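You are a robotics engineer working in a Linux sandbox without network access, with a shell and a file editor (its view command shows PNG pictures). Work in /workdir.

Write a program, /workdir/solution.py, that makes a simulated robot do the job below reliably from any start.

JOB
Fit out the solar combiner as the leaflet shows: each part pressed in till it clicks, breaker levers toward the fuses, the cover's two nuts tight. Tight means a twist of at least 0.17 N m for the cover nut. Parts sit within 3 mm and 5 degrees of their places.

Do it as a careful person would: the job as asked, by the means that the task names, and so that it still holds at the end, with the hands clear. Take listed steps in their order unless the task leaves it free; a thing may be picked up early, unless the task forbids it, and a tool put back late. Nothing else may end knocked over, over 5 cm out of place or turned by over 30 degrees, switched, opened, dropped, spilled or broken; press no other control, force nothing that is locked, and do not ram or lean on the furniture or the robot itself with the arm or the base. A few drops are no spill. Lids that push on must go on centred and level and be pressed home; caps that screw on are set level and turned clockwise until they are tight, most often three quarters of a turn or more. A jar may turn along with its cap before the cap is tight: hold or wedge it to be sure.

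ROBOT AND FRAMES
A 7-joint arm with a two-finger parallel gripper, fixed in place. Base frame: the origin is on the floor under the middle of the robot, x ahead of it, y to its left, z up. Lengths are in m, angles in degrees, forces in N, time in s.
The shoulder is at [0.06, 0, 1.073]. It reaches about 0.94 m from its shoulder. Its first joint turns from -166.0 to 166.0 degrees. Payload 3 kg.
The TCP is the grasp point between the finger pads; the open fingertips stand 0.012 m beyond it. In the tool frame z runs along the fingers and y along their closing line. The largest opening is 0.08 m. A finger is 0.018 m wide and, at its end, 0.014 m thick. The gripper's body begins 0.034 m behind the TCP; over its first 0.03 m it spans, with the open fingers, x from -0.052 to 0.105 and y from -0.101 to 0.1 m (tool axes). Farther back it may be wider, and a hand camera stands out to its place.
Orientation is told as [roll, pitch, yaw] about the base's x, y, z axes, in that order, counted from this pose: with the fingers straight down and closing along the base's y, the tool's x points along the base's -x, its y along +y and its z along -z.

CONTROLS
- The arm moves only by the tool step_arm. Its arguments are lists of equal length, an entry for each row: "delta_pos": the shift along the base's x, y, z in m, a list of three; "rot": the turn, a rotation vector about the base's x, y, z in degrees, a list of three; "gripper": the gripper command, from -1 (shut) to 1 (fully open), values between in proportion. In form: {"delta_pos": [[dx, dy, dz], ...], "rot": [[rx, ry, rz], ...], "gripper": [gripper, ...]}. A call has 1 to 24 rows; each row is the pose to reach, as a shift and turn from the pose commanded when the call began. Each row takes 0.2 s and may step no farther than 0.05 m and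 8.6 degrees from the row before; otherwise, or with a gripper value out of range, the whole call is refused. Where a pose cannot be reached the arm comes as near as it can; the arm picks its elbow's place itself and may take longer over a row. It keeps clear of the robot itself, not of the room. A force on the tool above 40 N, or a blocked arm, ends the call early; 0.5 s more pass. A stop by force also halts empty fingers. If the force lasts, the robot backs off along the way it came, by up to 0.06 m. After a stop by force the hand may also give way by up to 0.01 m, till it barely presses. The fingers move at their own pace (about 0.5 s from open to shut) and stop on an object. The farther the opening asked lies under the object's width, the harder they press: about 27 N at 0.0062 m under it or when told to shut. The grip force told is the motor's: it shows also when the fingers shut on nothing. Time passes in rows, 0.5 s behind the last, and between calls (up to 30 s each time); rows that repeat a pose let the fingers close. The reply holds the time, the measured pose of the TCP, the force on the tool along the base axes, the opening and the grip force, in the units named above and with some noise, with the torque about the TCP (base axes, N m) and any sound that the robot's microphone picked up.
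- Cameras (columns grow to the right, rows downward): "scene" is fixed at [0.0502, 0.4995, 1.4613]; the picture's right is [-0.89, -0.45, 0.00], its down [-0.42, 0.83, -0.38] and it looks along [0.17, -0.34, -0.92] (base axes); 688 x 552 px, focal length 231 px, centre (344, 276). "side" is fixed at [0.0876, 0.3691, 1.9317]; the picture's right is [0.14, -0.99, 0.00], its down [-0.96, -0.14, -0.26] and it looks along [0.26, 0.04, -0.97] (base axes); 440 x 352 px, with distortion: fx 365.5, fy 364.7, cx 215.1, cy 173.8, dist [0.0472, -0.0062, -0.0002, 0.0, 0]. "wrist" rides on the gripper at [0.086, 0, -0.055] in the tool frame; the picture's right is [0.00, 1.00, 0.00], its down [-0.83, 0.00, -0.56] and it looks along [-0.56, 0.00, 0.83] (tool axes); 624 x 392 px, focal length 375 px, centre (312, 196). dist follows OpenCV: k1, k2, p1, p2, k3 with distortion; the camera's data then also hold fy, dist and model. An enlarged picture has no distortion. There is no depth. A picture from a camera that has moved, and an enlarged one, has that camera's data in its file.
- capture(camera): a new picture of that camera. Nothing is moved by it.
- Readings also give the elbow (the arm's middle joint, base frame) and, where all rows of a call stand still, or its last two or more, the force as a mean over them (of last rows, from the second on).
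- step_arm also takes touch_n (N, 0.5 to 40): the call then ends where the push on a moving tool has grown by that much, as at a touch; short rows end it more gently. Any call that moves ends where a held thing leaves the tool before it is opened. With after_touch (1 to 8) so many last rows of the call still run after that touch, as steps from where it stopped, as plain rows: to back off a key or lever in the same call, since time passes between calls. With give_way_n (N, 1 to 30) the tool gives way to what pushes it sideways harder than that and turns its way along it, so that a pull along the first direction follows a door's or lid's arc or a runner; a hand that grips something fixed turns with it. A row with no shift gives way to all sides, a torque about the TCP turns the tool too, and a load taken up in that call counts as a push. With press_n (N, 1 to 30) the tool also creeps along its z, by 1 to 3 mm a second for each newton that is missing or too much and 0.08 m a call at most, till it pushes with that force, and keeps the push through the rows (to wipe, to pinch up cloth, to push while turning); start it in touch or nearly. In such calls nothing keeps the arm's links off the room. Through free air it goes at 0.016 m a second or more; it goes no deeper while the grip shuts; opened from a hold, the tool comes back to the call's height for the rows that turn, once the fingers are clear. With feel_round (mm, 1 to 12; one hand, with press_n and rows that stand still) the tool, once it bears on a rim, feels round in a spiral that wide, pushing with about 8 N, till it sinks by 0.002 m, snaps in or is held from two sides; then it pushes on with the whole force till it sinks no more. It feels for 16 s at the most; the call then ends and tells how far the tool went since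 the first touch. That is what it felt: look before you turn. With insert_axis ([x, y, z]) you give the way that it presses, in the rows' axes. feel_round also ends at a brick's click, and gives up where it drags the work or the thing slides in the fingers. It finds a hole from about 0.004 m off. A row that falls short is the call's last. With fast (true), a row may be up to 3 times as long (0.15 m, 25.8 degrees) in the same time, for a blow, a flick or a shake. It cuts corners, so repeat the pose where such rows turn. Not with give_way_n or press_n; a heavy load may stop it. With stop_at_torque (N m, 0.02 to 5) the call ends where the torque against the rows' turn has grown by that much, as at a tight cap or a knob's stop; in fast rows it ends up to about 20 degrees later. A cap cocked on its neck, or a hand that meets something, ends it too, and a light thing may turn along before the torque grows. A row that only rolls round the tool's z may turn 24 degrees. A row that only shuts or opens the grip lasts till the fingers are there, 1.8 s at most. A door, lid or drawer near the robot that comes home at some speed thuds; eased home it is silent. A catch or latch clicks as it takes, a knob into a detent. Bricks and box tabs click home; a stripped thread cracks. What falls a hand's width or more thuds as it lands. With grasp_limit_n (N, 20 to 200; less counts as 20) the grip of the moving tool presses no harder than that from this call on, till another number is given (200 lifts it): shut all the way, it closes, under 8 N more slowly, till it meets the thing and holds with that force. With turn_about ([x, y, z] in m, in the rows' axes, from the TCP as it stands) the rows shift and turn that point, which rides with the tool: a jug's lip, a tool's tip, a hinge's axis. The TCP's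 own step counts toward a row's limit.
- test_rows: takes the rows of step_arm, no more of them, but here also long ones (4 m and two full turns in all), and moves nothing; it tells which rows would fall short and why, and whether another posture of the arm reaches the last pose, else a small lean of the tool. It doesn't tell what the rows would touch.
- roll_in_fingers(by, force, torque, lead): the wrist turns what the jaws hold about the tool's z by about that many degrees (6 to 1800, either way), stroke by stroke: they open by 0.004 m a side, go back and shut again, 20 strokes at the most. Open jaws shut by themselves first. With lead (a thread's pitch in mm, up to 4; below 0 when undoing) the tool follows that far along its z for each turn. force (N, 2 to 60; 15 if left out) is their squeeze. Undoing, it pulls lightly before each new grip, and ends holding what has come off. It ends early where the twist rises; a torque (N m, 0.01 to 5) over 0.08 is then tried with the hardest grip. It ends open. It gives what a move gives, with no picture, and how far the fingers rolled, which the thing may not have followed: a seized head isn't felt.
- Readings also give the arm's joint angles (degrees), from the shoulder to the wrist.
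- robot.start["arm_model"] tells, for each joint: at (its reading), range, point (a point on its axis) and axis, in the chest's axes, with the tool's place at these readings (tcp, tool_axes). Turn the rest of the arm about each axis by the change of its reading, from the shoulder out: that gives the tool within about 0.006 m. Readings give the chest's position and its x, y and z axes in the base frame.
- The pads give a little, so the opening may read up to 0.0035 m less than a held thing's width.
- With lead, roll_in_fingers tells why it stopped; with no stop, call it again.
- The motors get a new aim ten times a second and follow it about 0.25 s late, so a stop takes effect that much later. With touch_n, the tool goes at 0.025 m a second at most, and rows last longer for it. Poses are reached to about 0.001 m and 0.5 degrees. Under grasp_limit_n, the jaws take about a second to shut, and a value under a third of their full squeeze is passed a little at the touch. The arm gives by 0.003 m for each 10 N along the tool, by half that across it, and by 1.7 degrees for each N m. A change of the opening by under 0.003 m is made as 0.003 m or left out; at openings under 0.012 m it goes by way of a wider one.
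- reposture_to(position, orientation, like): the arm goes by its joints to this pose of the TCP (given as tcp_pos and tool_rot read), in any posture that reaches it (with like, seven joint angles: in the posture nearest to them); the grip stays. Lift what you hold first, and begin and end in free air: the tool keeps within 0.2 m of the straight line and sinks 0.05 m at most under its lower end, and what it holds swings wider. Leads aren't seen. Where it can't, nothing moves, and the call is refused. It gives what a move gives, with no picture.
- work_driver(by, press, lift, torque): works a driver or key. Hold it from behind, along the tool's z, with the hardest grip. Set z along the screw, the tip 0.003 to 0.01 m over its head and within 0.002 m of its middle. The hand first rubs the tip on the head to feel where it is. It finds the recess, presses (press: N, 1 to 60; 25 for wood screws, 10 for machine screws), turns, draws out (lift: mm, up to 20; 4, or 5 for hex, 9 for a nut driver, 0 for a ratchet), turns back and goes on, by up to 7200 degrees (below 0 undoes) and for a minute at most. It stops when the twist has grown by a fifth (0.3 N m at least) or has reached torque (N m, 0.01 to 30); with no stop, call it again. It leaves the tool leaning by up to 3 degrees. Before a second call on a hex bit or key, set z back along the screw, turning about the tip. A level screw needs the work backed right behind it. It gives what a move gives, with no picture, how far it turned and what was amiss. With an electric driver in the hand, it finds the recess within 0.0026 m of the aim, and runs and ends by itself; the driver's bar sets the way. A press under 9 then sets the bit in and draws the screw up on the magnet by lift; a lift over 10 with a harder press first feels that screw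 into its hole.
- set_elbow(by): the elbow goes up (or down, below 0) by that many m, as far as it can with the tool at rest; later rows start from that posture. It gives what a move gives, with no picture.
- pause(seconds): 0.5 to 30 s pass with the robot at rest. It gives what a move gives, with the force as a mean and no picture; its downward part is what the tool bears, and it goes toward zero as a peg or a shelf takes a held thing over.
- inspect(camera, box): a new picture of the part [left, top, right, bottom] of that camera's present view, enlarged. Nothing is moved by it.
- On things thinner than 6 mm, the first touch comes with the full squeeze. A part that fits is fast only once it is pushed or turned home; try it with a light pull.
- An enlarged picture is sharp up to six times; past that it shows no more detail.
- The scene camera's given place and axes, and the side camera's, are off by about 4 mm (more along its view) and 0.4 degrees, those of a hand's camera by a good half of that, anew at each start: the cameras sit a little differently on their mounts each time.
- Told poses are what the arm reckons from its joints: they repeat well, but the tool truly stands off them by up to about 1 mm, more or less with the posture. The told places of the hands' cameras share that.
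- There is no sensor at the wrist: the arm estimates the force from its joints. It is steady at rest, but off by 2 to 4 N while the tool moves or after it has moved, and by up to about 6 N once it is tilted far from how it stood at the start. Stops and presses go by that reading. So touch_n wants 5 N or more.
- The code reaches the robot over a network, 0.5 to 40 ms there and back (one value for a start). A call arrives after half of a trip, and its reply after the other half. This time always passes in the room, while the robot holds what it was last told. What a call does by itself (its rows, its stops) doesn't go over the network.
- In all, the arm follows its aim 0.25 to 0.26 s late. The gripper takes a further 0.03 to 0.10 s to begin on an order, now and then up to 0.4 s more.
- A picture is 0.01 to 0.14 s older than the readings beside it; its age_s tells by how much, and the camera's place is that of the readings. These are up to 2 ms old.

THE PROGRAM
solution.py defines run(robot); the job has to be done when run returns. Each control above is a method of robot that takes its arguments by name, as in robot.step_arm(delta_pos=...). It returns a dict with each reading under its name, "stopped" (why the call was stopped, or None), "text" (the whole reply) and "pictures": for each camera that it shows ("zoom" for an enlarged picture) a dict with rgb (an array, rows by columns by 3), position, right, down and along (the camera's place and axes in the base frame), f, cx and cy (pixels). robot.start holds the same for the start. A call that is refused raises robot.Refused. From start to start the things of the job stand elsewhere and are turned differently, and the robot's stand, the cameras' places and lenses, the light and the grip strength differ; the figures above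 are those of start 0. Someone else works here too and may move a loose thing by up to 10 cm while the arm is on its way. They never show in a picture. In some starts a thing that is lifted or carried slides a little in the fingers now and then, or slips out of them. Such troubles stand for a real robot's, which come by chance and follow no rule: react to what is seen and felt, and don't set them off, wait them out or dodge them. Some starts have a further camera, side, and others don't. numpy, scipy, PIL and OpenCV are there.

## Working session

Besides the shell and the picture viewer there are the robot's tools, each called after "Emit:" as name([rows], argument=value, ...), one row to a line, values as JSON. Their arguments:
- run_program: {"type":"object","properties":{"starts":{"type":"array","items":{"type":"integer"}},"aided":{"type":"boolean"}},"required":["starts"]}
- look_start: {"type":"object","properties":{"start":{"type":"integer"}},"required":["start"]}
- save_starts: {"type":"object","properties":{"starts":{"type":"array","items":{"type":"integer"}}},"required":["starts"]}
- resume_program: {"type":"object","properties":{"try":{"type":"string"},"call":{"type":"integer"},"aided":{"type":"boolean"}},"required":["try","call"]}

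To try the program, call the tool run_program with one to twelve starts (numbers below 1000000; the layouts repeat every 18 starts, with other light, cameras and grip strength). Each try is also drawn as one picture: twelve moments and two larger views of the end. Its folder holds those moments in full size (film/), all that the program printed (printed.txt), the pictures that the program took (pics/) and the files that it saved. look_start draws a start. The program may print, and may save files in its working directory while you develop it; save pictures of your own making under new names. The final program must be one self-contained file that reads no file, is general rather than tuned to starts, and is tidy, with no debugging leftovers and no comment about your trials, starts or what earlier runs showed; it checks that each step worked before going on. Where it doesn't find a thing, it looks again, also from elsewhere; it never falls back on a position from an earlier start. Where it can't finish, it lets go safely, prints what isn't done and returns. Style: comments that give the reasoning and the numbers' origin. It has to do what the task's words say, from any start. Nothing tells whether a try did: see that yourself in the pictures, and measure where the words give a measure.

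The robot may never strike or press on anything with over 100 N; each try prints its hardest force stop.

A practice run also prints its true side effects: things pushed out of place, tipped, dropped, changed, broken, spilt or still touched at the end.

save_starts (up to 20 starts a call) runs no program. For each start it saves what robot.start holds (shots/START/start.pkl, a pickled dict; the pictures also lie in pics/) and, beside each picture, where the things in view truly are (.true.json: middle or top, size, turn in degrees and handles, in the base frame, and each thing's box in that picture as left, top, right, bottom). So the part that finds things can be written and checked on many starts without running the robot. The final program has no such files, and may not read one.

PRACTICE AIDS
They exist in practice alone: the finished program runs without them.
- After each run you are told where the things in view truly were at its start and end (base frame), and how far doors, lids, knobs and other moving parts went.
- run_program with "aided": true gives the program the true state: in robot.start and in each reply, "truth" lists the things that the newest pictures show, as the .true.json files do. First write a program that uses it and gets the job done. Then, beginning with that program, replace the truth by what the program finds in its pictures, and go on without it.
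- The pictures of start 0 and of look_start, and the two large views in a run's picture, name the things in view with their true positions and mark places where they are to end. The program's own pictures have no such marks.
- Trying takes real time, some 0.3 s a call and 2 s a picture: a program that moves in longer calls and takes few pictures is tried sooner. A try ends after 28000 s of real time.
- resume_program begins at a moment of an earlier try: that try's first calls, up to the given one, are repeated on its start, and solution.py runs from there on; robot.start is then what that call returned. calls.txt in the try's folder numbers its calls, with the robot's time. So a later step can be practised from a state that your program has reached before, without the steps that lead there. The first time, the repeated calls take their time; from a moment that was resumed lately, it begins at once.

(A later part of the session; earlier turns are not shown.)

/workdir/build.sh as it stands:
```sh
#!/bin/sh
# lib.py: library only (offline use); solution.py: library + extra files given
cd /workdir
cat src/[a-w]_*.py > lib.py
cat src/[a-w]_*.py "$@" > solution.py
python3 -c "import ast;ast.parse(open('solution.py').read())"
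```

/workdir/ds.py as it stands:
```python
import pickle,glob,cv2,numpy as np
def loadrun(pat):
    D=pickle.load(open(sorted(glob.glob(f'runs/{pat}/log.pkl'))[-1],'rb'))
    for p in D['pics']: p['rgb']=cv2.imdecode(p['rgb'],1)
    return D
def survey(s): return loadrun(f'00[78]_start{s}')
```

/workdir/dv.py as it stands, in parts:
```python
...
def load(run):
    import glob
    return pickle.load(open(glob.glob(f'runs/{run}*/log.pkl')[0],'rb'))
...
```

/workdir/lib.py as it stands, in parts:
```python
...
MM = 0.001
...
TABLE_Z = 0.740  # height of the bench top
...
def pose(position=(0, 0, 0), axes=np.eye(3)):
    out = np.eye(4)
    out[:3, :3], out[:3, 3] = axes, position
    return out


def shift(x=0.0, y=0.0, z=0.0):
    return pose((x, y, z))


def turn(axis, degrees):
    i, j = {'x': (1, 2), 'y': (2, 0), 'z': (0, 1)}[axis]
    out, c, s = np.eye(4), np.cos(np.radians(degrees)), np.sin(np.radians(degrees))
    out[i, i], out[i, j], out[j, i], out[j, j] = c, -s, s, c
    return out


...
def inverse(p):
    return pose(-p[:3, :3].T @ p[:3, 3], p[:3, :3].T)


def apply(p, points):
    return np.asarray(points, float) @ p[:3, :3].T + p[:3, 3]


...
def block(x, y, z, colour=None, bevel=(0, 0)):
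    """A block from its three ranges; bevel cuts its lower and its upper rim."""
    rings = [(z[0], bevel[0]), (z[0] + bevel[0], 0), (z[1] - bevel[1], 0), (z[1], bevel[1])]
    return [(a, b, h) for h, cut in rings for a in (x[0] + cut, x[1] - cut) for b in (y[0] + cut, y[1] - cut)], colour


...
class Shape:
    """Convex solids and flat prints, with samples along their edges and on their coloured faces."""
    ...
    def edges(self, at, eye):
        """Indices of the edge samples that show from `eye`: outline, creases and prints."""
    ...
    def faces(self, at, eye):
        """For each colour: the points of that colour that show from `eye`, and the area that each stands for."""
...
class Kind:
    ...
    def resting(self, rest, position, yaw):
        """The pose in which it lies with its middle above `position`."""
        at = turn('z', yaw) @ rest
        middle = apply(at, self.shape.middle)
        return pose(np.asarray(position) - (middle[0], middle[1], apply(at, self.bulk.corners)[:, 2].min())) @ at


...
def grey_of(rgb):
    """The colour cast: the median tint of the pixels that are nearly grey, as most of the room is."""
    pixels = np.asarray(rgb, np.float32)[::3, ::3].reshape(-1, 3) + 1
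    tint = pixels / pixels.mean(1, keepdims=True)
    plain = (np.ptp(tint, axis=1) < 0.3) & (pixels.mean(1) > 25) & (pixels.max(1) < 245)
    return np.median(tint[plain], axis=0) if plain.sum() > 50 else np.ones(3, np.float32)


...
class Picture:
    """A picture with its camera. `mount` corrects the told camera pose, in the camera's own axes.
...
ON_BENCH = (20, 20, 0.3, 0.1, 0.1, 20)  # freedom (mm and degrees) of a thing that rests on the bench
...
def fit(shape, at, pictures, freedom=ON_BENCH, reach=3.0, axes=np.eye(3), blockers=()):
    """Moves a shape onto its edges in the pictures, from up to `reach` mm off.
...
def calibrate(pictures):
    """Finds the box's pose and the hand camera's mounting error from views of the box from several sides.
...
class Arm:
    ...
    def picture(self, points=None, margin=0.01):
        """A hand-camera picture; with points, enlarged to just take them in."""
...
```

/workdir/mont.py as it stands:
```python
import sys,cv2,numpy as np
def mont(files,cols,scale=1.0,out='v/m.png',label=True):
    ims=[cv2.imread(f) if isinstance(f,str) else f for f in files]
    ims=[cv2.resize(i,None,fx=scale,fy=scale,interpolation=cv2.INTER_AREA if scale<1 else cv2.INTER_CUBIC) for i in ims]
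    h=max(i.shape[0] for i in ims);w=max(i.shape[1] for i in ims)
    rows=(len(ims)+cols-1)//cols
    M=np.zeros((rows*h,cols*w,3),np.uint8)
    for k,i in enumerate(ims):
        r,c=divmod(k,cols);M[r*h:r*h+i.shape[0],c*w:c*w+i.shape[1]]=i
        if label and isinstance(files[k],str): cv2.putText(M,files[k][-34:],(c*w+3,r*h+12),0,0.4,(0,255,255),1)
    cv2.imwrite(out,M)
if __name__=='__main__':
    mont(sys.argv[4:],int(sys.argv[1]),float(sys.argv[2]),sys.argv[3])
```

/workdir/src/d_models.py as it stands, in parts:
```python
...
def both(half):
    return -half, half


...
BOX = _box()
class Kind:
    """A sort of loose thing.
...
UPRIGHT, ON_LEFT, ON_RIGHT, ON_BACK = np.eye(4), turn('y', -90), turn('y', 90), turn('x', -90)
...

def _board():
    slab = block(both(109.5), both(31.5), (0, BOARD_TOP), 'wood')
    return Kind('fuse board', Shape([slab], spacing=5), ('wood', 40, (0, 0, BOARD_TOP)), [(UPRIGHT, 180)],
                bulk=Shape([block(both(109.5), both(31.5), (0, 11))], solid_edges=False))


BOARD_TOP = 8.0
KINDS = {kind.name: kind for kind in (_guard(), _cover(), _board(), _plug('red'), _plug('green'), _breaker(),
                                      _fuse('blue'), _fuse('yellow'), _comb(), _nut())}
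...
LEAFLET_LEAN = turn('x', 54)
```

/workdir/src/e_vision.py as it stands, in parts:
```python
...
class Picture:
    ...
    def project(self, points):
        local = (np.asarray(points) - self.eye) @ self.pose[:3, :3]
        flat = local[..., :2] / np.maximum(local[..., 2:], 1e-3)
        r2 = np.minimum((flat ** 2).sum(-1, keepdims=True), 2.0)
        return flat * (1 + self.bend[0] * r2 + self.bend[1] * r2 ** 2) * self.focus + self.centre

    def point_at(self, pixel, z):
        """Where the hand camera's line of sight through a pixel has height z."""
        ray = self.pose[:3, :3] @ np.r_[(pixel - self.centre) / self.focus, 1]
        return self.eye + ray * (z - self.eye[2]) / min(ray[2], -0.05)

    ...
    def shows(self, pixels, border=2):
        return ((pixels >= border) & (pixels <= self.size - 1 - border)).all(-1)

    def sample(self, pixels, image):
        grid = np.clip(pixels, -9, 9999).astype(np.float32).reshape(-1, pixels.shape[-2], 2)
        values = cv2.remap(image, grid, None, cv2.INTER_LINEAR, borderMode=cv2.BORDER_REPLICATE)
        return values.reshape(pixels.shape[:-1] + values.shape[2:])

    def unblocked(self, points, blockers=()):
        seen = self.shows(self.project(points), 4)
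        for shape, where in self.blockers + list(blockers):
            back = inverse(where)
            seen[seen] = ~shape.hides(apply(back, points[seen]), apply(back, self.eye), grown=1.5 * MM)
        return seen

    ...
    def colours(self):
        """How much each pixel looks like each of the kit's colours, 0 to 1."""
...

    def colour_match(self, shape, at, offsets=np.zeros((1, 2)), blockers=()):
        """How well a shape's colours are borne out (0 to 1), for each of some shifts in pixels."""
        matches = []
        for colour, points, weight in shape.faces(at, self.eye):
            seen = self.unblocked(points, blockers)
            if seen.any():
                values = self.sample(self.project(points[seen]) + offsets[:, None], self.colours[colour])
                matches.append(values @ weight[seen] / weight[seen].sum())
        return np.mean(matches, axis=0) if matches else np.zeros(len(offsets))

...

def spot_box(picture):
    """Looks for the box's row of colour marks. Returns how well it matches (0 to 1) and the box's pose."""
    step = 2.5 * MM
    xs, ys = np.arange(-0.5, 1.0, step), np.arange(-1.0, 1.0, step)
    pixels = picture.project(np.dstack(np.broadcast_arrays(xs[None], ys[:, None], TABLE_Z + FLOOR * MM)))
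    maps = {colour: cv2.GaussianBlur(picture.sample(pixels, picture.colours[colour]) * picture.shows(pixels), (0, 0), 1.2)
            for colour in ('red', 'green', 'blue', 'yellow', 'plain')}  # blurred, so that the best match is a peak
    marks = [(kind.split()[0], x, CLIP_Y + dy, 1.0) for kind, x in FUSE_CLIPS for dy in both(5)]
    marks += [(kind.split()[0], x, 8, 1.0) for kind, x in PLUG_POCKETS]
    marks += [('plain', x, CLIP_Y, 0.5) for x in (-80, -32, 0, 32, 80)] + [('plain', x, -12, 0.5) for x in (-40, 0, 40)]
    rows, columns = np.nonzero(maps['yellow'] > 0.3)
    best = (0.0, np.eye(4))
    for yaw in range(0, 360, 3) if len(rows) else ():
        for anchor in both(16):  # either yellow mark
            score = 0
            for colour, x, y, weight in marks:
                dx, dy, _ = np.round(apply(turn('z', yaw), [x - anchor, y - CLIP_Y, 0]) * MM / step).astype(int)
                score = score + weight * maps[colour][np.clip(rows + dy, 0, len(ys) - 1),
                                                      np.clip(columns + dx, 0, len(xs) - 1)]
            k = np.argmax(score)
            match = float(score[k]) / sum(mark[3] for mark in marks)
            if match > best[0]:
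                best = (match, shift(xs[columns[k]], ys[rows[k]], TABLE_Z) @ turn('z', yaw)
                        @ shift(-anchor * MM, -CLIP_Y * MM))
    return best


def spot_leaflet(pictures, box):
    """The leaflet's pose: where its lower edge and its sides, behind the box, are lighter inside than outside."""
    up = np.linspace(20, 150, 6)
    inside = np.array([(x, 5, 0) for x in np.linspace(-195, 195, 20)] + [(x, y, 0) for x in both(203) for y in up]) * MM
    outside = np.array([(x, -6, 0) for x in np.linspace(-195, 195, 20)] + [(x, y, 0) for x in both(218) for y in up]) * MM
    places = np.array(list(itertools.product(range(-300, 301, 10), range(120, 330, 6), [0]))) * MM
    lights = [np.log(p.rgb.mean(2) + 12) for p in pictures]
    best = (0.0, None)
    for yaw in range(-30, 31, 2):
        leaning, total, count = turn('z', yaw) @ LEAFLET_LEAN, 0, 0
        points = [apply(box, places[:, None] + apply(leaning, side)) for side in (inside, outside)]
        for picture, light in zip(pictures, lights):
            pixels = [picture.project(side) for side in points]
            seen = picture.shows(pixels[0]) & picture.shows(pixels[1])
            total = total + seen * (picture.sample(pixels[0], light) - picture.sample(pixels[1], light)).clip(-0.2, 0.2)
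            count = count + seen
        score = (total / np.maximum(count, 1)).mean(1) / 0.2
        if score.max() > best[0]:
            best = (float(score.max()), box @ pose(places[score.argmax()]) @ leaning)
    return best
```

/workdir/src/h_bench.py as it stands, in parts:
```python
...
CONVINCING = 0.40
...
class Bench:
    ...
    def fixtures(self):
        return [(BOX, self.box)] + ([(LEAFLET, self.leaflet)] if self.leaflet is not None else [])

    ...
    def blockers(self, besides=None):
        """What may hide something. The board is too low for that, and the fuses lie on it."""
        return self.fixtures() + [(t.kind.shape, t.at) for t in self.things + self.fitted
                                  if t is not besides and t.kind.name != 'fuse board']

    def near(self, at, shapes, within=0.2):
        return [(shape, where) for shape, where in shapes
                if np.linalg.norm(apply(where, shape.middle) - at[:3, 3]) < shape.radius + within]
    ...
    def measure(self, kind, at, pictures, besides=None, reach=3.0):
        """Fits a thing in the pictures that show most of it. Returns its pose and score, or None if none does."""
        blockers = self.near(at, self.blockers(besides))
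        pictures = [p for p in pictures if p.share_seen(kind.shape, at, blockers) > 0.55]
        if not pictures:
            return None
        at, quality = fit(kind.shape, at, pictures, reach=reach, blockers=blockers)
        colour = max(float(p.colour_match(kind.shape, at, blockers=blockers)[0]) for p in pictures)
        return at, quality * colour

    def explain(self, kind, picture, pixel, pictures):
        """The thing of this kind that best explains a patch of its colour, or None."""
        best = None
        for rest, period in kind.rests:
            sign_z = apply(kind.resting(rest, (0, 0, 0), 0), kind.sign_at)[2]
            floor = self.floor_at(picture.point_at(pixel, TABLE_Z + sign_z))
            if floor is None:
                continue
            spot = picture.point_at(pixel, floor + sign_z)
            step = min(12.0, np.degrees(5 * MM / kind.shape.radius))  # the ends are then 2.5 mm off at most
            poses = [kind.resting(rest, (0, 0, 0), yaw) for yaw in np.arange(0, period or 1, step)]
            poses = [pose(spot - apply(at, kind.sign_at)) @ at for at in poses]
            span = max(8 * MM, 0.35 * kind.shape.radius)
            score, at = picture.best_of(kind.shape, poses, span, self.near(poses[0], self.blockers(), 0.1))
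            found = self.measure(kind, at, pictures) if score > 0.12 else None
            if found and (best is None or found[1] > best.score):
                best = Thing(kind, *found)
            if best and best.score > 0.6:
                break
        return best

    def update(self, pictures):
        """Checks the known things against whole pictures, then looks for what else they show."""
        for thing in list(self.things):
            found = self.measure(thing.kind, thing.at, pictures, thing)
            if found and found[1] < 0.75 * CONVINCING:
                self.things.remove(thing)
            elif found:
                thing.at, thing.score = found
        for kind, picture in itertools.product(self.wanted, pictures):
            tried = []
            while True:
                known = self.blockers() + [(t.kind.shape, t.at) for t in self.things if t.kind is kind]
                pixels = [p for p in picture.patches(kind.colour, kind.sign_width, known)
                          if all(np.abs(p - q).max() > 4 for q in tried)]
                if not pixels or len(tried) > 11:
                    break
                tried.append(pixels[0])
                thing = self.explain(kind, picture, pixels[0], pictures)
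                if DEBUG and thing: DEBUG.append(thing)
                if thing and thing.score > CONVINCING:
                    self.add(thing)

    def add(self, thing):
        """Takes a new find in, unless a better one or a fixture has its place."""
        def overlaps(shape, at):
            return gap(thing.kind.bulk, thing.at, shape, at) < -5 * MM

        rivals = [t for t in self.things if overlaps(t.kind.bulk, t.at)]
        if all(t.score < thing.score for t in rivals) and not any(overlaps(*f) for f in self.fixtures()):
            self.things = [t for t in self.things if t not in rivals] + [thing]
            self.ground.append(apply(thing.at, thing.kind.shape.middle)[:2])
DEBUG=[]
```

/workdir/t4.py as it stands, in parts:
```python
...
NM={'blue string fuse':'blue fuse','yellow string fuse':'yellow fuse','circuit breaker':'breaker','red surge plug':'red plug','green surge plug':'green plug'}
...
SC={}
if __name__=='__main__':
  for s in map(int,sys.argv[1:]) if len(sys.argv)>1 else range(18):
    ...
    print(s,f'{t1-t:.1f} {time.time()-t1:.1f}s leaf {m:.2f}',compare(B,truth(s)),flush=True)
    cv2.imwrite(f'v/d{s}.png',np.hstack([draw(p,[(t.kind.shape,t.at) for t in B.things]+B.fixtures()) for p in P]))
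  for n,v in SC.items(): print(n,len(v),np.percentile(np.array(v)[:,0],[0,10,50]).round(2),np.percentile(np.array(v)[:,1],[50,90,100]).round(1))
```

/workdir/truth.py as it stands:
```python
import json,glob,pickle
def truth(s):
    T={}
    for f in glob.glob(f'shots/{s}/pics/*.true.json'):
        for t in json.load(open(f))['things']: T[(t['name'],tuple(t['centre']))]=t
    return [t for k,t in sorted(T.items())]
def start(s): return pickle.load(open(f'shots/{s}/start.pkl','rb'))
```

View /workdir/v/m.png

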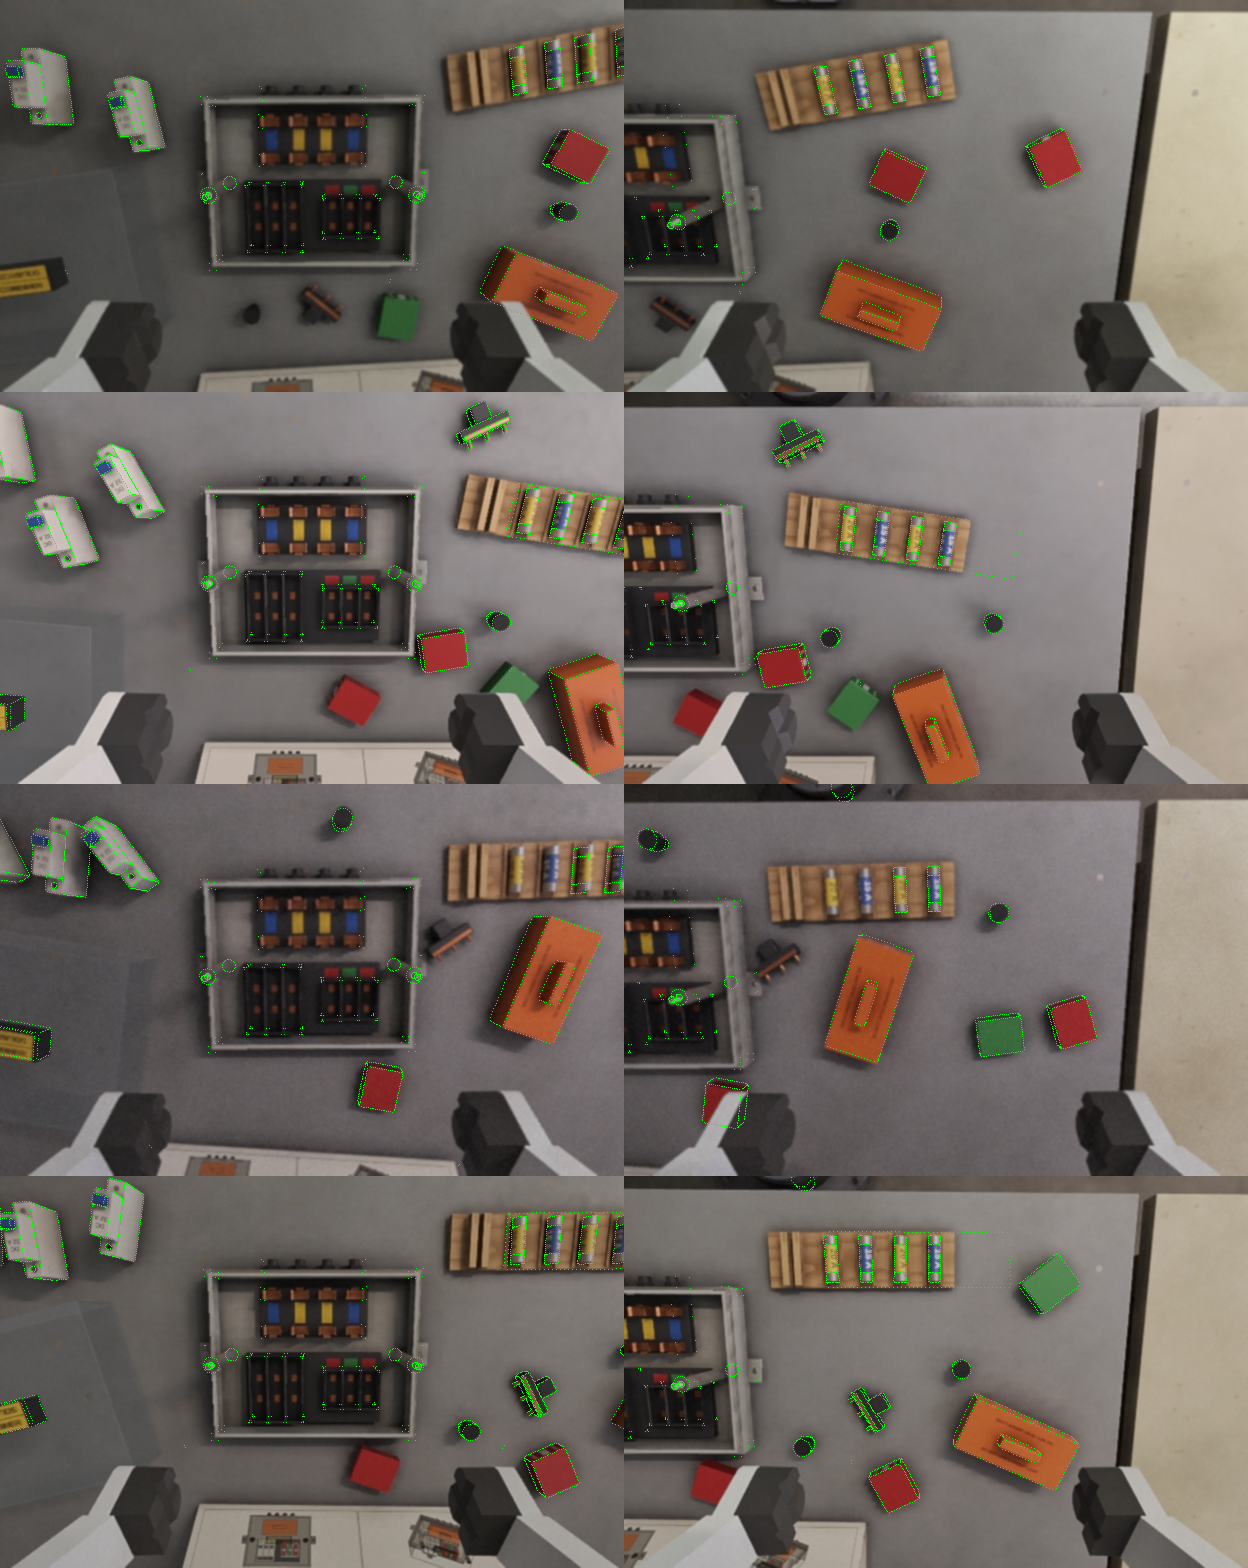

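```bash
cd /workdir && python3 - <<'EOF'
s=open('src/e_vision.py').read()
a=s.index("    def colour_match("); b=s.index("def spot_box")
s=s[:a]+'''    def outside(self, shapes):
        """A map that is 0 on and just around these shapes, and 1 elsewhere."""
        free = np.ones(self.rgb.shape[:2], np.float32)
        for shape, at in shapes:
            for corners in shape.solids:
                outline = cv2.convexHull(self.project(apply(at, corners)).clip(-5000, 5000).round().astype(np.int32))
                cv2.fillConvexPoly(free, outline, 0)
                cv2.polylines(free, [outline], True, 0, 5)
        return free

    def colour_match(self, shape, at, offsets=np.zeros((1, 2)), blockers=()):
        """How well a shape's colours are borne out (0 to 1), for each of some shifts in pixels."""
        matches = []
        for colour, points, weight in shape.faces(at, self.eye):
            seen = self.unblocked(points, blockers)
            if seen.any():
                values = self.sample(self.project(points[seen]) + offsets[:, None], self.colours[colour])
                matches.append(values @ weight[seen] / weight[seen].sum())
        return np.mean(matches, axis=0) if matches else np.zeros(len(offsets))

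    def line_match(self, shape, at, offsets):
        """How well a shape's edges are borne out (0 to 1), for each of some shifts in pixels."""
        index = shape.edges(at, self.eye)[::2]
        points = apply(at, shape.point[index])
        pixels = self.project(points)
        dx, dy = (self.project(points + shape.tangent[index] @ at[:3, :3].T * MM) - pixels).T
        wanted = np.c_[dy * dy - dx * dx, -2 * dx * dy] * (self.shows(pixels) / (dx * dx + dy * dy + 1e-9))[:, None]
        found = self.sample(pixels + offsets[:, None], self.lines).reshape(len(offsets), -1)
        return (found @ wanted.ravel().astype(np.float32)).clip(0) / len(index)

    def best_of(self, shape, poses, span):
        """Tries these poses, each slid by up to `span` m along the bench. Returns the best one's score and pose."""
        scale = self.scale(apply(poses[0], shape.middle))
        steps = np.linspace(-span, span, 2 * int(span / max(2.5 * MM, 2 / scale)) + 3) * scale
        offsets = np.array(list(itertools.product(steps, steps)))
        best = (0.0, poses[0])
        for at, score in sorted(((at, self.line_match(shape, at, offsets)) for at in poses), key=lambda s: -s[1].max()):
            if score.max() <= best[0]:
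                break
            likely = np.argsort(-score)[:40]
            score = score[likely] * (0.2 + 0.8 * self.colour_match(shape, at, offsets[likely]))
            if score.max() > best[0]:
                middle = apply(at, shape.middle)
                moved = self.point_at(self.project(middle) + offsets[likely[score.argmax()]], middle[2])
                best = (float(score.max()), pose(moved - middle) @ at)
        return best

    def patches(self, colour, width, known):
        """The middles (pixels) of patches of a colour, about `width` m wide or more, that no known shape explains."""
        sigma = 0.4 * width * self.scale(self.point_at(self.centre, TABLE_Z))
        level = cv2.GaussianBlur(self.colours[colour] * self.outside(self.blockers + known), (0, 0), sigma)
        # A wider blur on top makes the middle of an evenly coloured patch its highest point.
        height = level + cv2.GaussianBlur(level, (0, 0), 1.5 * sigma)
        window = np.ones((2 * int(2 * sigma) + 1,) * 2, np.uint8)
        rows, columns = np.nonzero((height >= cv2.dilate(height, window)) & (level > 0.3))
        return np.c_[columns, rows][np.argsort(-level[rows, columns])].astype(float)


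'''+s[b:]
a=s.index("def spot_leaflet")
s=s[:a]+'''def spot_leaflet(pictures, box):
    """Looks behind the box for a sheet that is lighter than the bench. Returns how well it matches, and its pose."""
    along, up = np.linspace(-195, 195, 20), np.linspace(20, 150, 6)
    inside, outside = (np.array([(x, bottom, 0) for x in along] + [(x, y, 0) for x in both(side) for y in up]) * MM
                       for bottom, side in ((6, 203), (-14, 222)))
    places = np.array(list(itertools.product(range(-300, 301, 10), range(120, 330, 6), [0]))) * MM
    lights = [np.where(p.outside(p.blockers + [(BOX, box)]), np.log(p.rgb.mean(2) + 12), np.nan) for p in pictures]
    lights = [cv2.copyMakeBorder(light[1:-1, 1:-1], 1, 1, 1, 1, cv2.BORDER_CONSTANT, value=np.nan) for light in lights]
    best = (0.0, None)
    for yaw in range(-30, 31, 2):
        leaning = turn('z', yaw) @ LEAFLET_LEAN
        points = [apply(box, places[:, None] + apply(leaning, side)) for side in (inside, outside)]
        step = np.array([p.sample(p.project(points[0]), light) - p.sample(p.project(points[1]), light)
                         for p, light in zip(pictures, lights)])
        score = (np.nansum((step / 0.3).clip(-1, 1), axis=0) / np.isfinite(step).sum(0).clip(1)).mean(1)
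        if score.max() > best[0]:
            best = (float(score.max()), box @ pose(places[score.argmax()]) @ leaning)
    return best
'''
open('src/e_vision.py','w').write(s)
s=open('src/h_bench.py').read()
s=s.replace('''            span = max(8 * MM, 0.35 * kind.shape.radius)
            score, at = picture.best_of(kind.shape, poses, span, self.near(poses[0], self.blockers(), 0.1))
''','''            score, at = picture.best_of(kind.shape, poses, min(0.6 * kind.shape.radius, 2 * kind.sign_width))
''')
a=s.index("            tried = []"); b=s.index("    def add(")
s=s[:a]+'''            tried, fresh = [], True
            while fresh:  # a find may leave the rest of its patch to a neighbour of the same colour
                known = self.blockers() + [(t.kind.shape, t.at) for t in self.things if t.kind is kind]
                fresh = False
                for pixel in picture.patches(kind.colour, kind.sign_width, known):
                    if len(tried) < 20 and all(np.abs(pixel - other).max() > 4 for other in tried):
                        tried.append(pixel)
                        thing = self.explain(kind, picture, pixel, pictures)
                        if DEBUG is not None and thing: DEBUG.append(thing)
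                        if thing and thing.score > CONVINCING and self.add(thing):
                            fresh = True
                            break

'''+s[b:]
s=s.replace("        if all(t.score < thing.score for t in rivals) and not any(overlaps(*f) for f in self.fixtures()):\n            self.things = [t for t in self.things if t not in rivals] + [thing]\n            self.ground.append(apply(thing.at, thing.kind.shape.middle)[:2])\n",
"        if any(t.score >= thing.score for t in rivals) or any(overlaps(*f) for f in self.fixtures()):\n            return False\n        self.things = [t for t in self.things if t not in rivals] + [thing]\n        self.ground.append(apply(thing.at, thing.kind.shape.middle)[:2])\n        return True\n")
s=s.replace("return at, quality * colour","DEBUG.append((kind.name,at,quality,colour))\n        return at, quality * colour").replace("                        if DEBUG is not None and thing: DEBUG.append(thing)\n","")
open('src/h_bench.py','w').write(s)
s=open('src/d_models.py').read()
a=s.index("def _board"); b=s.index("BOARD_TOP = 8.0")
s=s[:a]+'''def _board():  # two tall ribs at one end; those between the fuses are low
    ribs = [block((x - 2.5, x + 2.5), both(29), (BOARD_TOP, 18)) for x in (76.5, 91.5)]
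    shape = Shape([block(both(109.5), both(31.5), (0, BOARD_TOP), 'wood')] + ribs, spacing=4)
    bulk = Shape([block(both(109.5), both(31.5), (0, 11))] + ribs, solid_edges=False)
    return Kind('fuse board', shape, ('wood', 40, (0, 0, BOARD_TOP)), [(UPRIGHT, 360)], bulk=bulk)


'''+s[b:]
open('src/d_models.py','w').write(s)
s=open('t4.py').read()
s=s.replace("    cv2.imwrite(f'v/d{s}","""    for n,at,q,c in lib.DEBUG:
        ok=any(NM.get(t['name'],t['name'])==n and np.linalg.norm(apply(at,KINDS[n].bulk.middle)[:2]-t['centre'][:2])<0.004 for t in truth(s))
        QC.setdefault((n,ok),[]).append((q,c))
    lib.DEBUG.clear()
    cv2.imwrite(f'v/d{s}""").replace("SC={}","SC={};QC={}")
s+="""  for k,v in sorted(QC.items()):
    v=np.array(v); o=np.argsort(v.prod(1)*(1 if k[1] else -1))[:4]; print(k,len(v),np.median(v,0).round(2),v[o].round(2).tolist())
"""
open('t4.py','w').write(s)
EOF
./build.sh; python3 t4.py
```

```text
0 0.7 10.1s leaf 0.69 ['EXTRA fuse board 0.42 [-262. -134.]']
1 0.7 9.8s leaf 0.66 ['MISS green plug [-181.  172.]', 'EXTRA fuse board 0.43 [-329.  -75.]']
2 0.7 10.7s leaf 0.72 []
3 0.7 8.7s leaf 0.69 []
4 0.7 9.2s leaf 0.72 ['EXTRA fuse board 0.47 [-258. -121.]']
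5 0.7 9.4s leaf 0.72 ['MISS fuse board [-289.  -69.]', 'EXTRA cover nut 0.49 [ 199. -223.]']
6 0.7 14.3s leaf 0.66 ['MISS blue fuse [-360. -110.]', 'MISS blue fuse [-280. -109.]', 'MISS comb bar [-165.  -33.]', 'MISS yellow fuse [-320. -110.]', 'MISS yellow fuse [-240. -108.]', 'EXTRA cover nut 0.47 [-258. -221.]']
7 0.7 10.5s leaf 0.69 []
8 0.8 11.0s leaf 0.78 ['EXTRA fuse board 0.48 [-269. -135.]', 'EXTRA cover nut 0.41 [-210. -222.]']
9 0.8 9.9s leaf 0.72 []
10 0.8 10.8s leaf 0.75 ['EXTRA fuse board 0.42 [-264. -103.]']
11 0.7 12.9s leaf 0.75 ['MISS fuse board [-292.  -54.]', 'EXTRA fuse board 0.40 [-329.  -58.]']
12 0.7 15.4s leaf 0.69 ['MISS blue fuse [-296.  -98.]', 'MISS comb bar [ -26. -206.]']
13 0.8 12.0s leaf 0.51 []
14 0.8 9.4s leaf 0.72 []
15 0.8 10.4s leaf 0.71 ['MISS blue fuse [-347.  -54.]']
16 0.7 9.6s leaf 0.66 ['EXTRA fuse board 0.46 [-312.  -93.]', 'EXTRA cover nut 0.47 [-216. -223.]']
17 0.8 10.2s leaf 0.74 ['EXTRA fuse board 0.42 [-286.  -14.]']
blue fuse 32 [0.41 0.42 0.5 ] [1.1 2.  2.3]
breaker 54 [0.42 0.46 0.58] [0.9 1.8 2.2]
clear cover 18 [0.55 0.6  0.7 ] [0.8 1.5 2.8]
comb bar 16 [0.43 0.48 0.52] [0.8 1.8 2. ]
cover nut 36 [0.43 0.57 0.67] [1.3 2.3 2.9]
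fuse guard 18 [0.47 0.64 0.71] [1.2 2.4 3.1]
green plug 17 [0.49 0.56 0.64] [1.3 2.5 6.7]
red plug 36 [0.48 0.56 0.66] [1.2 2.2 2.5]
yellow fuse 34 [0.43 0.44 0.52] [1.4 2.3 3.1]
fuse board 7 [0.4  0.43 0.47] [3.6 5.8 8.2]
('blue fuse', False) 15 [0.44 0.49] [[0.54, 0.64], [0.59, 0.57], [0.49, 0.68], [0.61, 0.49]]
('blue fuse', True) 44 [0.67 0.69] [[0.36, 0.55], [0.4, 0.59], [0.43, 0.65], [0.44, 0.69]]
('breaker', False) 452 [0.3  0.57] [[0.4, 0.86], [0.39, 0.86], [0.48, 0.69], [0.47, 0.69]]
('breaker', True) 57 [0.6  0.94] [[0.16, 0.73], [0.17, 0.71], [0.19, 0.78], [0.47, 0.91]]
('clear cover', False) 2 [0.23 0.16] [[0.23, 0.23], [0.23, 0.09]]
('clear cover', True) 18 [0.7 1. ] [[0.55, 1.0], [0.59, 1.0], [0.6, 1.0], [0.61, 1.0]]
('comb bar', False) 400 [0.28 0.48] [[0.35, 0.74], [0.28, 0.88], [0.34, 0.72], [0.33, 0.72]]
('comb bar', True) 18 [0.61 0.85] [[0.44, 0.83], [0.48, 0.82], [0.53, 0.82], [0.56, 0.85]]
('cover nut', False) 687 [0.22 0.84] [[0.49, 1.0], [0.48, 0.97], [0.47, 1.0], [0.47, 1.0]]
('cover nut', True) 41 [0.67 0.99] [[0.0, 0.0], [0.35, 0.43], [0.22, 0.89], [0.26, 0.92]]
('fuse board', False) 22 [0.41 0.97] [[0.49, 0.98], [0.5, 0.95], [0.47, 0.99], [0.47, 0.99]]
('fuse board', True) 8 [0.48 0.96] [[0.32, 0.81], [0.47, 0.84], [0.42, 0.97], [0.47, 0.95]]
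('fuse guard', False) 1 [0.22 0.9 ] [[0.22, 0.9]]
('fuse guard', True) 18 [0.73 0.99] [[0.48, 0.97], [0.62, 0.98], [0.66, 0.99], [0.68, 1.0]]
('green plug', False) 13 [0.38 0.88] [[0.63, 0.99], [0.48, 1.0], [0.44, 1.0], [0.41, 1.0]]
('green plug', True) 17 [0.65 1.  ] [[0.25, 0.82], [0.49, 1.0], [0.59, 0.96], [0.57, 1.0]]
('red plug', False) 18 [0.24 0.91] [[0.39, 0.72], [0.36, 0.72], [0.29, 0.88], [0.29, 0.85]]
('red plug', True) 36 [0.67 1.  ] [[0.5, 0.97], [0.51, 1.0], [0.56, 0.93], [0.56, 0.98]]
('yellow fuse', False) 11 [0.38 0.48] [[0.43, 0.8], [0.38, 0.81], [0.42, 0.56], [0.4, 0.53]]
('yellow fuse', True) 40 [0.57 0.88] [[0.38, 0.78], [0.38, 0.8], [0.39, 0.8], [0.4, 0.79]]
```

```bash
cd /workdir && cat > t5.py <<'EOF'
from lib import *
from dv import load, rect
from truth import truth
from mont import mont
from t4 import draw
L=load('006')
g=grey_of(L[0]['rgb'])
P=[Picture(L[k],grey=g) for k in (1,6,11,16,21)]
box,mount=calibrate(P)
def pic(k): return Picture(L[k],mount,g)
T=truth(12)
def near(name,k):
    p=pic(k); c=[t for t in T if t['name']==name]
    return min(c,key=lambda t:np.linalg.norm(p.project(np.array(t['centre']))-p.size/2))
def big(p,shapes,s=2):
    im=cv2.resize(p.rgb[...,::-1].clip(0,255).astype(np.uint8),None,fx=s,fy=s,interpolation=cv2.INTER_CUBIC)
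    for sh,at in shapes:
        for x,y in ((p.project(apply(at,sh.point[sh.edges(at,p.eye)]))+.5)*s-.5).round().astype(int):
            cv2.circle(im,(int(x),int(y)),1,(0,255,0),-1)
    return im
if __name__=='__main__':
    print(box[:3,3],mount[:3,3])
    t=near('fuse board',38); K=KINDS['fuse board']; print(t)
    at=K.resting(UPRIGHT,(*t['centre'][:2],TABLE_Z),t['yaw']); at,q=fit(K.shape,at,[pic(38)]); print(q,at[:3,3])
    a=big(pic(38),[(K.shape,at)])
    t=near('fuse guard',36); K=KINDS['fuse guard']
    at=K.resting(UPRIGHT,(*t['centre'][:2],TABLE_Z),t['yaw']); at,q=fit(K.shape,at,[pic(36),pic(37)]); print(q,at[:3,3],t['centre'])
    mont([a,big(pic(36),[(K.shape,at)])],1)
EOF
python3 t5.py
```

```text
[0.35778257 0.57590569 0.74034597] [-0.00035336 -0.00193806  0.00128633]Traceback (most recent call last):
  File "/workdir/t5.py", line 23, in <module>
    t=near('fuse board',38); K=KINDS['fuse board']; print(t)
  File "/workdir/t5.py", line 14, in near
    return min(c,key=lambda t:np.linalg.norm(p.project(np.array(t['centre']))-p.size/2))
ValueError: min() iterable argument is empty
```

View /workdir/v/m.png

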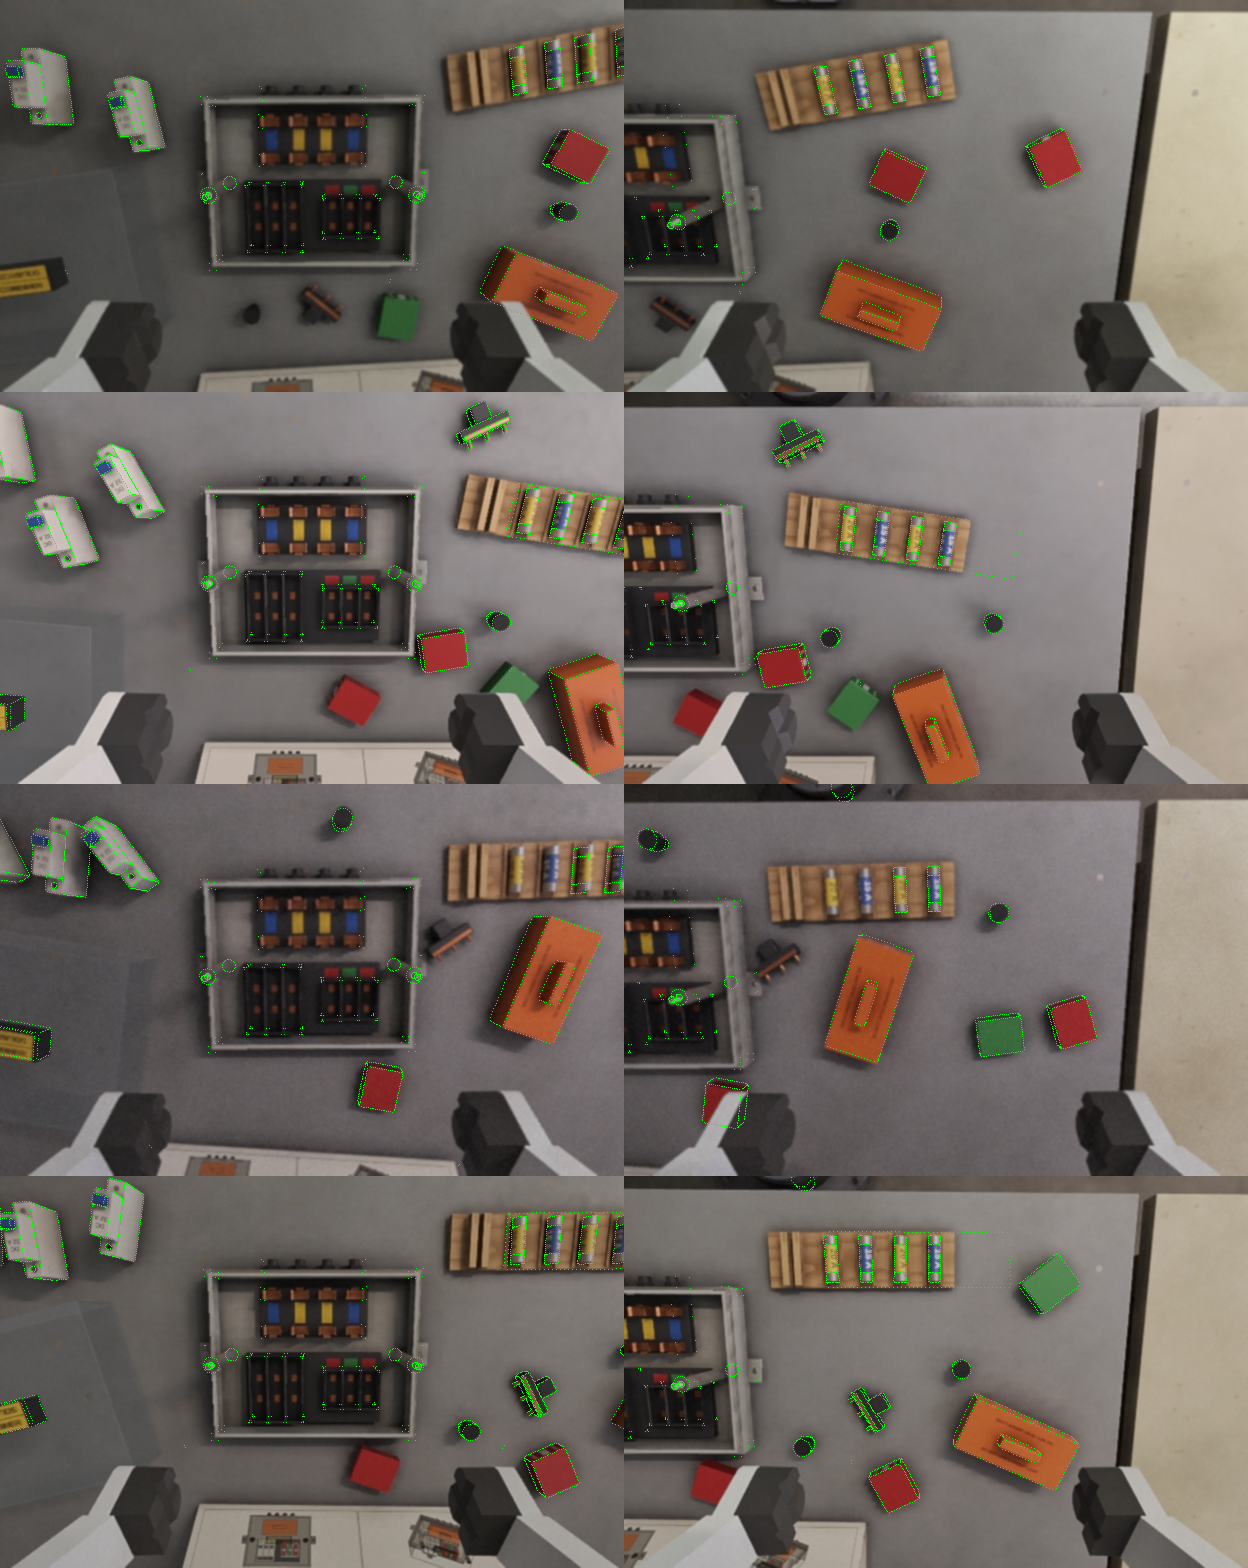

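```bash
cd /workdir && cat > tune.py <<'EOF'
from lib import *
def tune(make,params,sets,freedom=ON_BENCH,steps=(1,.5,.25),fixed=()):
    """sets: list of [pose,pictures,(axes)]; coordinate search on fit quality"""
    p=dict(params)
    def q(p,keep=False):
        sh=make(**p); tot=0
        for S in sets:
            at,v=fit(sh,S[0],S[1],freedom,reach=1.0 if not keep else 2.5,axes=S[2] if len(S)>2 else np.eye(3)); tot+=v
            if keep: S[0]=at
        return tot/len(sets)
    q(p,True); best=q(p); print('start',round(best,3))
    for st in steps:
        for _ in range(2):
            for k in p:
                if k in fixed: continue
                for d in (st,-st,2*st,-2*st,3*st,-3*st):
                    t=dict(p); t[k]+=d; v=q(t)
                    if v>best+1e-3: best,p=v,t
            q(p,True); best=q(p)
    print(round(best,3),{k:round(v,2) for k,v in p.items()}); return make(**p)
EOF
cat > t6.py <<'EOF'
from t5 import *
from tune import tune
ims=[]
F=[t for t in T if 'fuse' in t['name'] and 'string' in t['name']]; c=np.mean([t['centre'] for t in F],0)
at=pose((*c[:2],TABLE_Z))@turn('z',F[0]['yaw'])@shift(0.0235)
def board(l,w,h,r1,r2,t,rw,rh):
    return Shape([block(both(l),both(w),(0,h))]+[block((x-t,x+t),both(rw),(h,rh)) for x in (r1,r2)],spacing=3)
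S=[[at,[pic(38)]]]
sh=tune(board,dict(l=109.5,w=31.5,h=8,r1=76.5,r2=91.5,t=2.5,rw=29,rh=18),S,steps=(1.5,.5),fixed=('h','rh'))
print(apply(inverse(S[0][0]),[t['centre'] for t in F])*1000)
ims.append(big(pic(38),[(sh,S[0][0])]))
t=near('fuse guard',36); K=KINDS['fuse guard']
def guard(l,w,h,hl,hw,hh): return Shape([block(both(l),both(w),(0,h)),block(both(hl),both(hw),(h,hh))])
S=[[K.resting(UPRIGHT,(*t['centre'][:2],TABLE_Z),t['yaw']),[pic(36),pic(37)]]]
sh=tune(guard,dict(l=69,w=33,h=33,hl=24.5,hw=6,hh=52),S,fixed=('l','hh')); print(S[0][0][:3,3],t['centre'])
ims.append(big(pic(36),[(sh,S[0][0])]))
mont(ims,1)
EOF
python3 t6.py
```

```text
start 0.494
0.699 {'l': 118.5, 'w': 31.5, 'h': 8, 'r1': 75.5, 'r2': 89.5, 't': 4.0, 'rw': 29.5, 'rh': 18}
[[-85.39620248  -0.19485301  14.41432811]
 [ -4.78698814  -0.58567217  14.45703923]
 [-44.38449694  -0.39369082  14.43605833]
 [ 34.81052066  -0.77765351  14.47802013]]
start 0.874
0.892 {'l': 69, 'w': 33, 'h': 34.5, 'hl': 24.0, 'hw': 6, 'hh': 52}
[0.1989356  0.85204629 0.73728103] [0.198, 0.852, 0.766]
```

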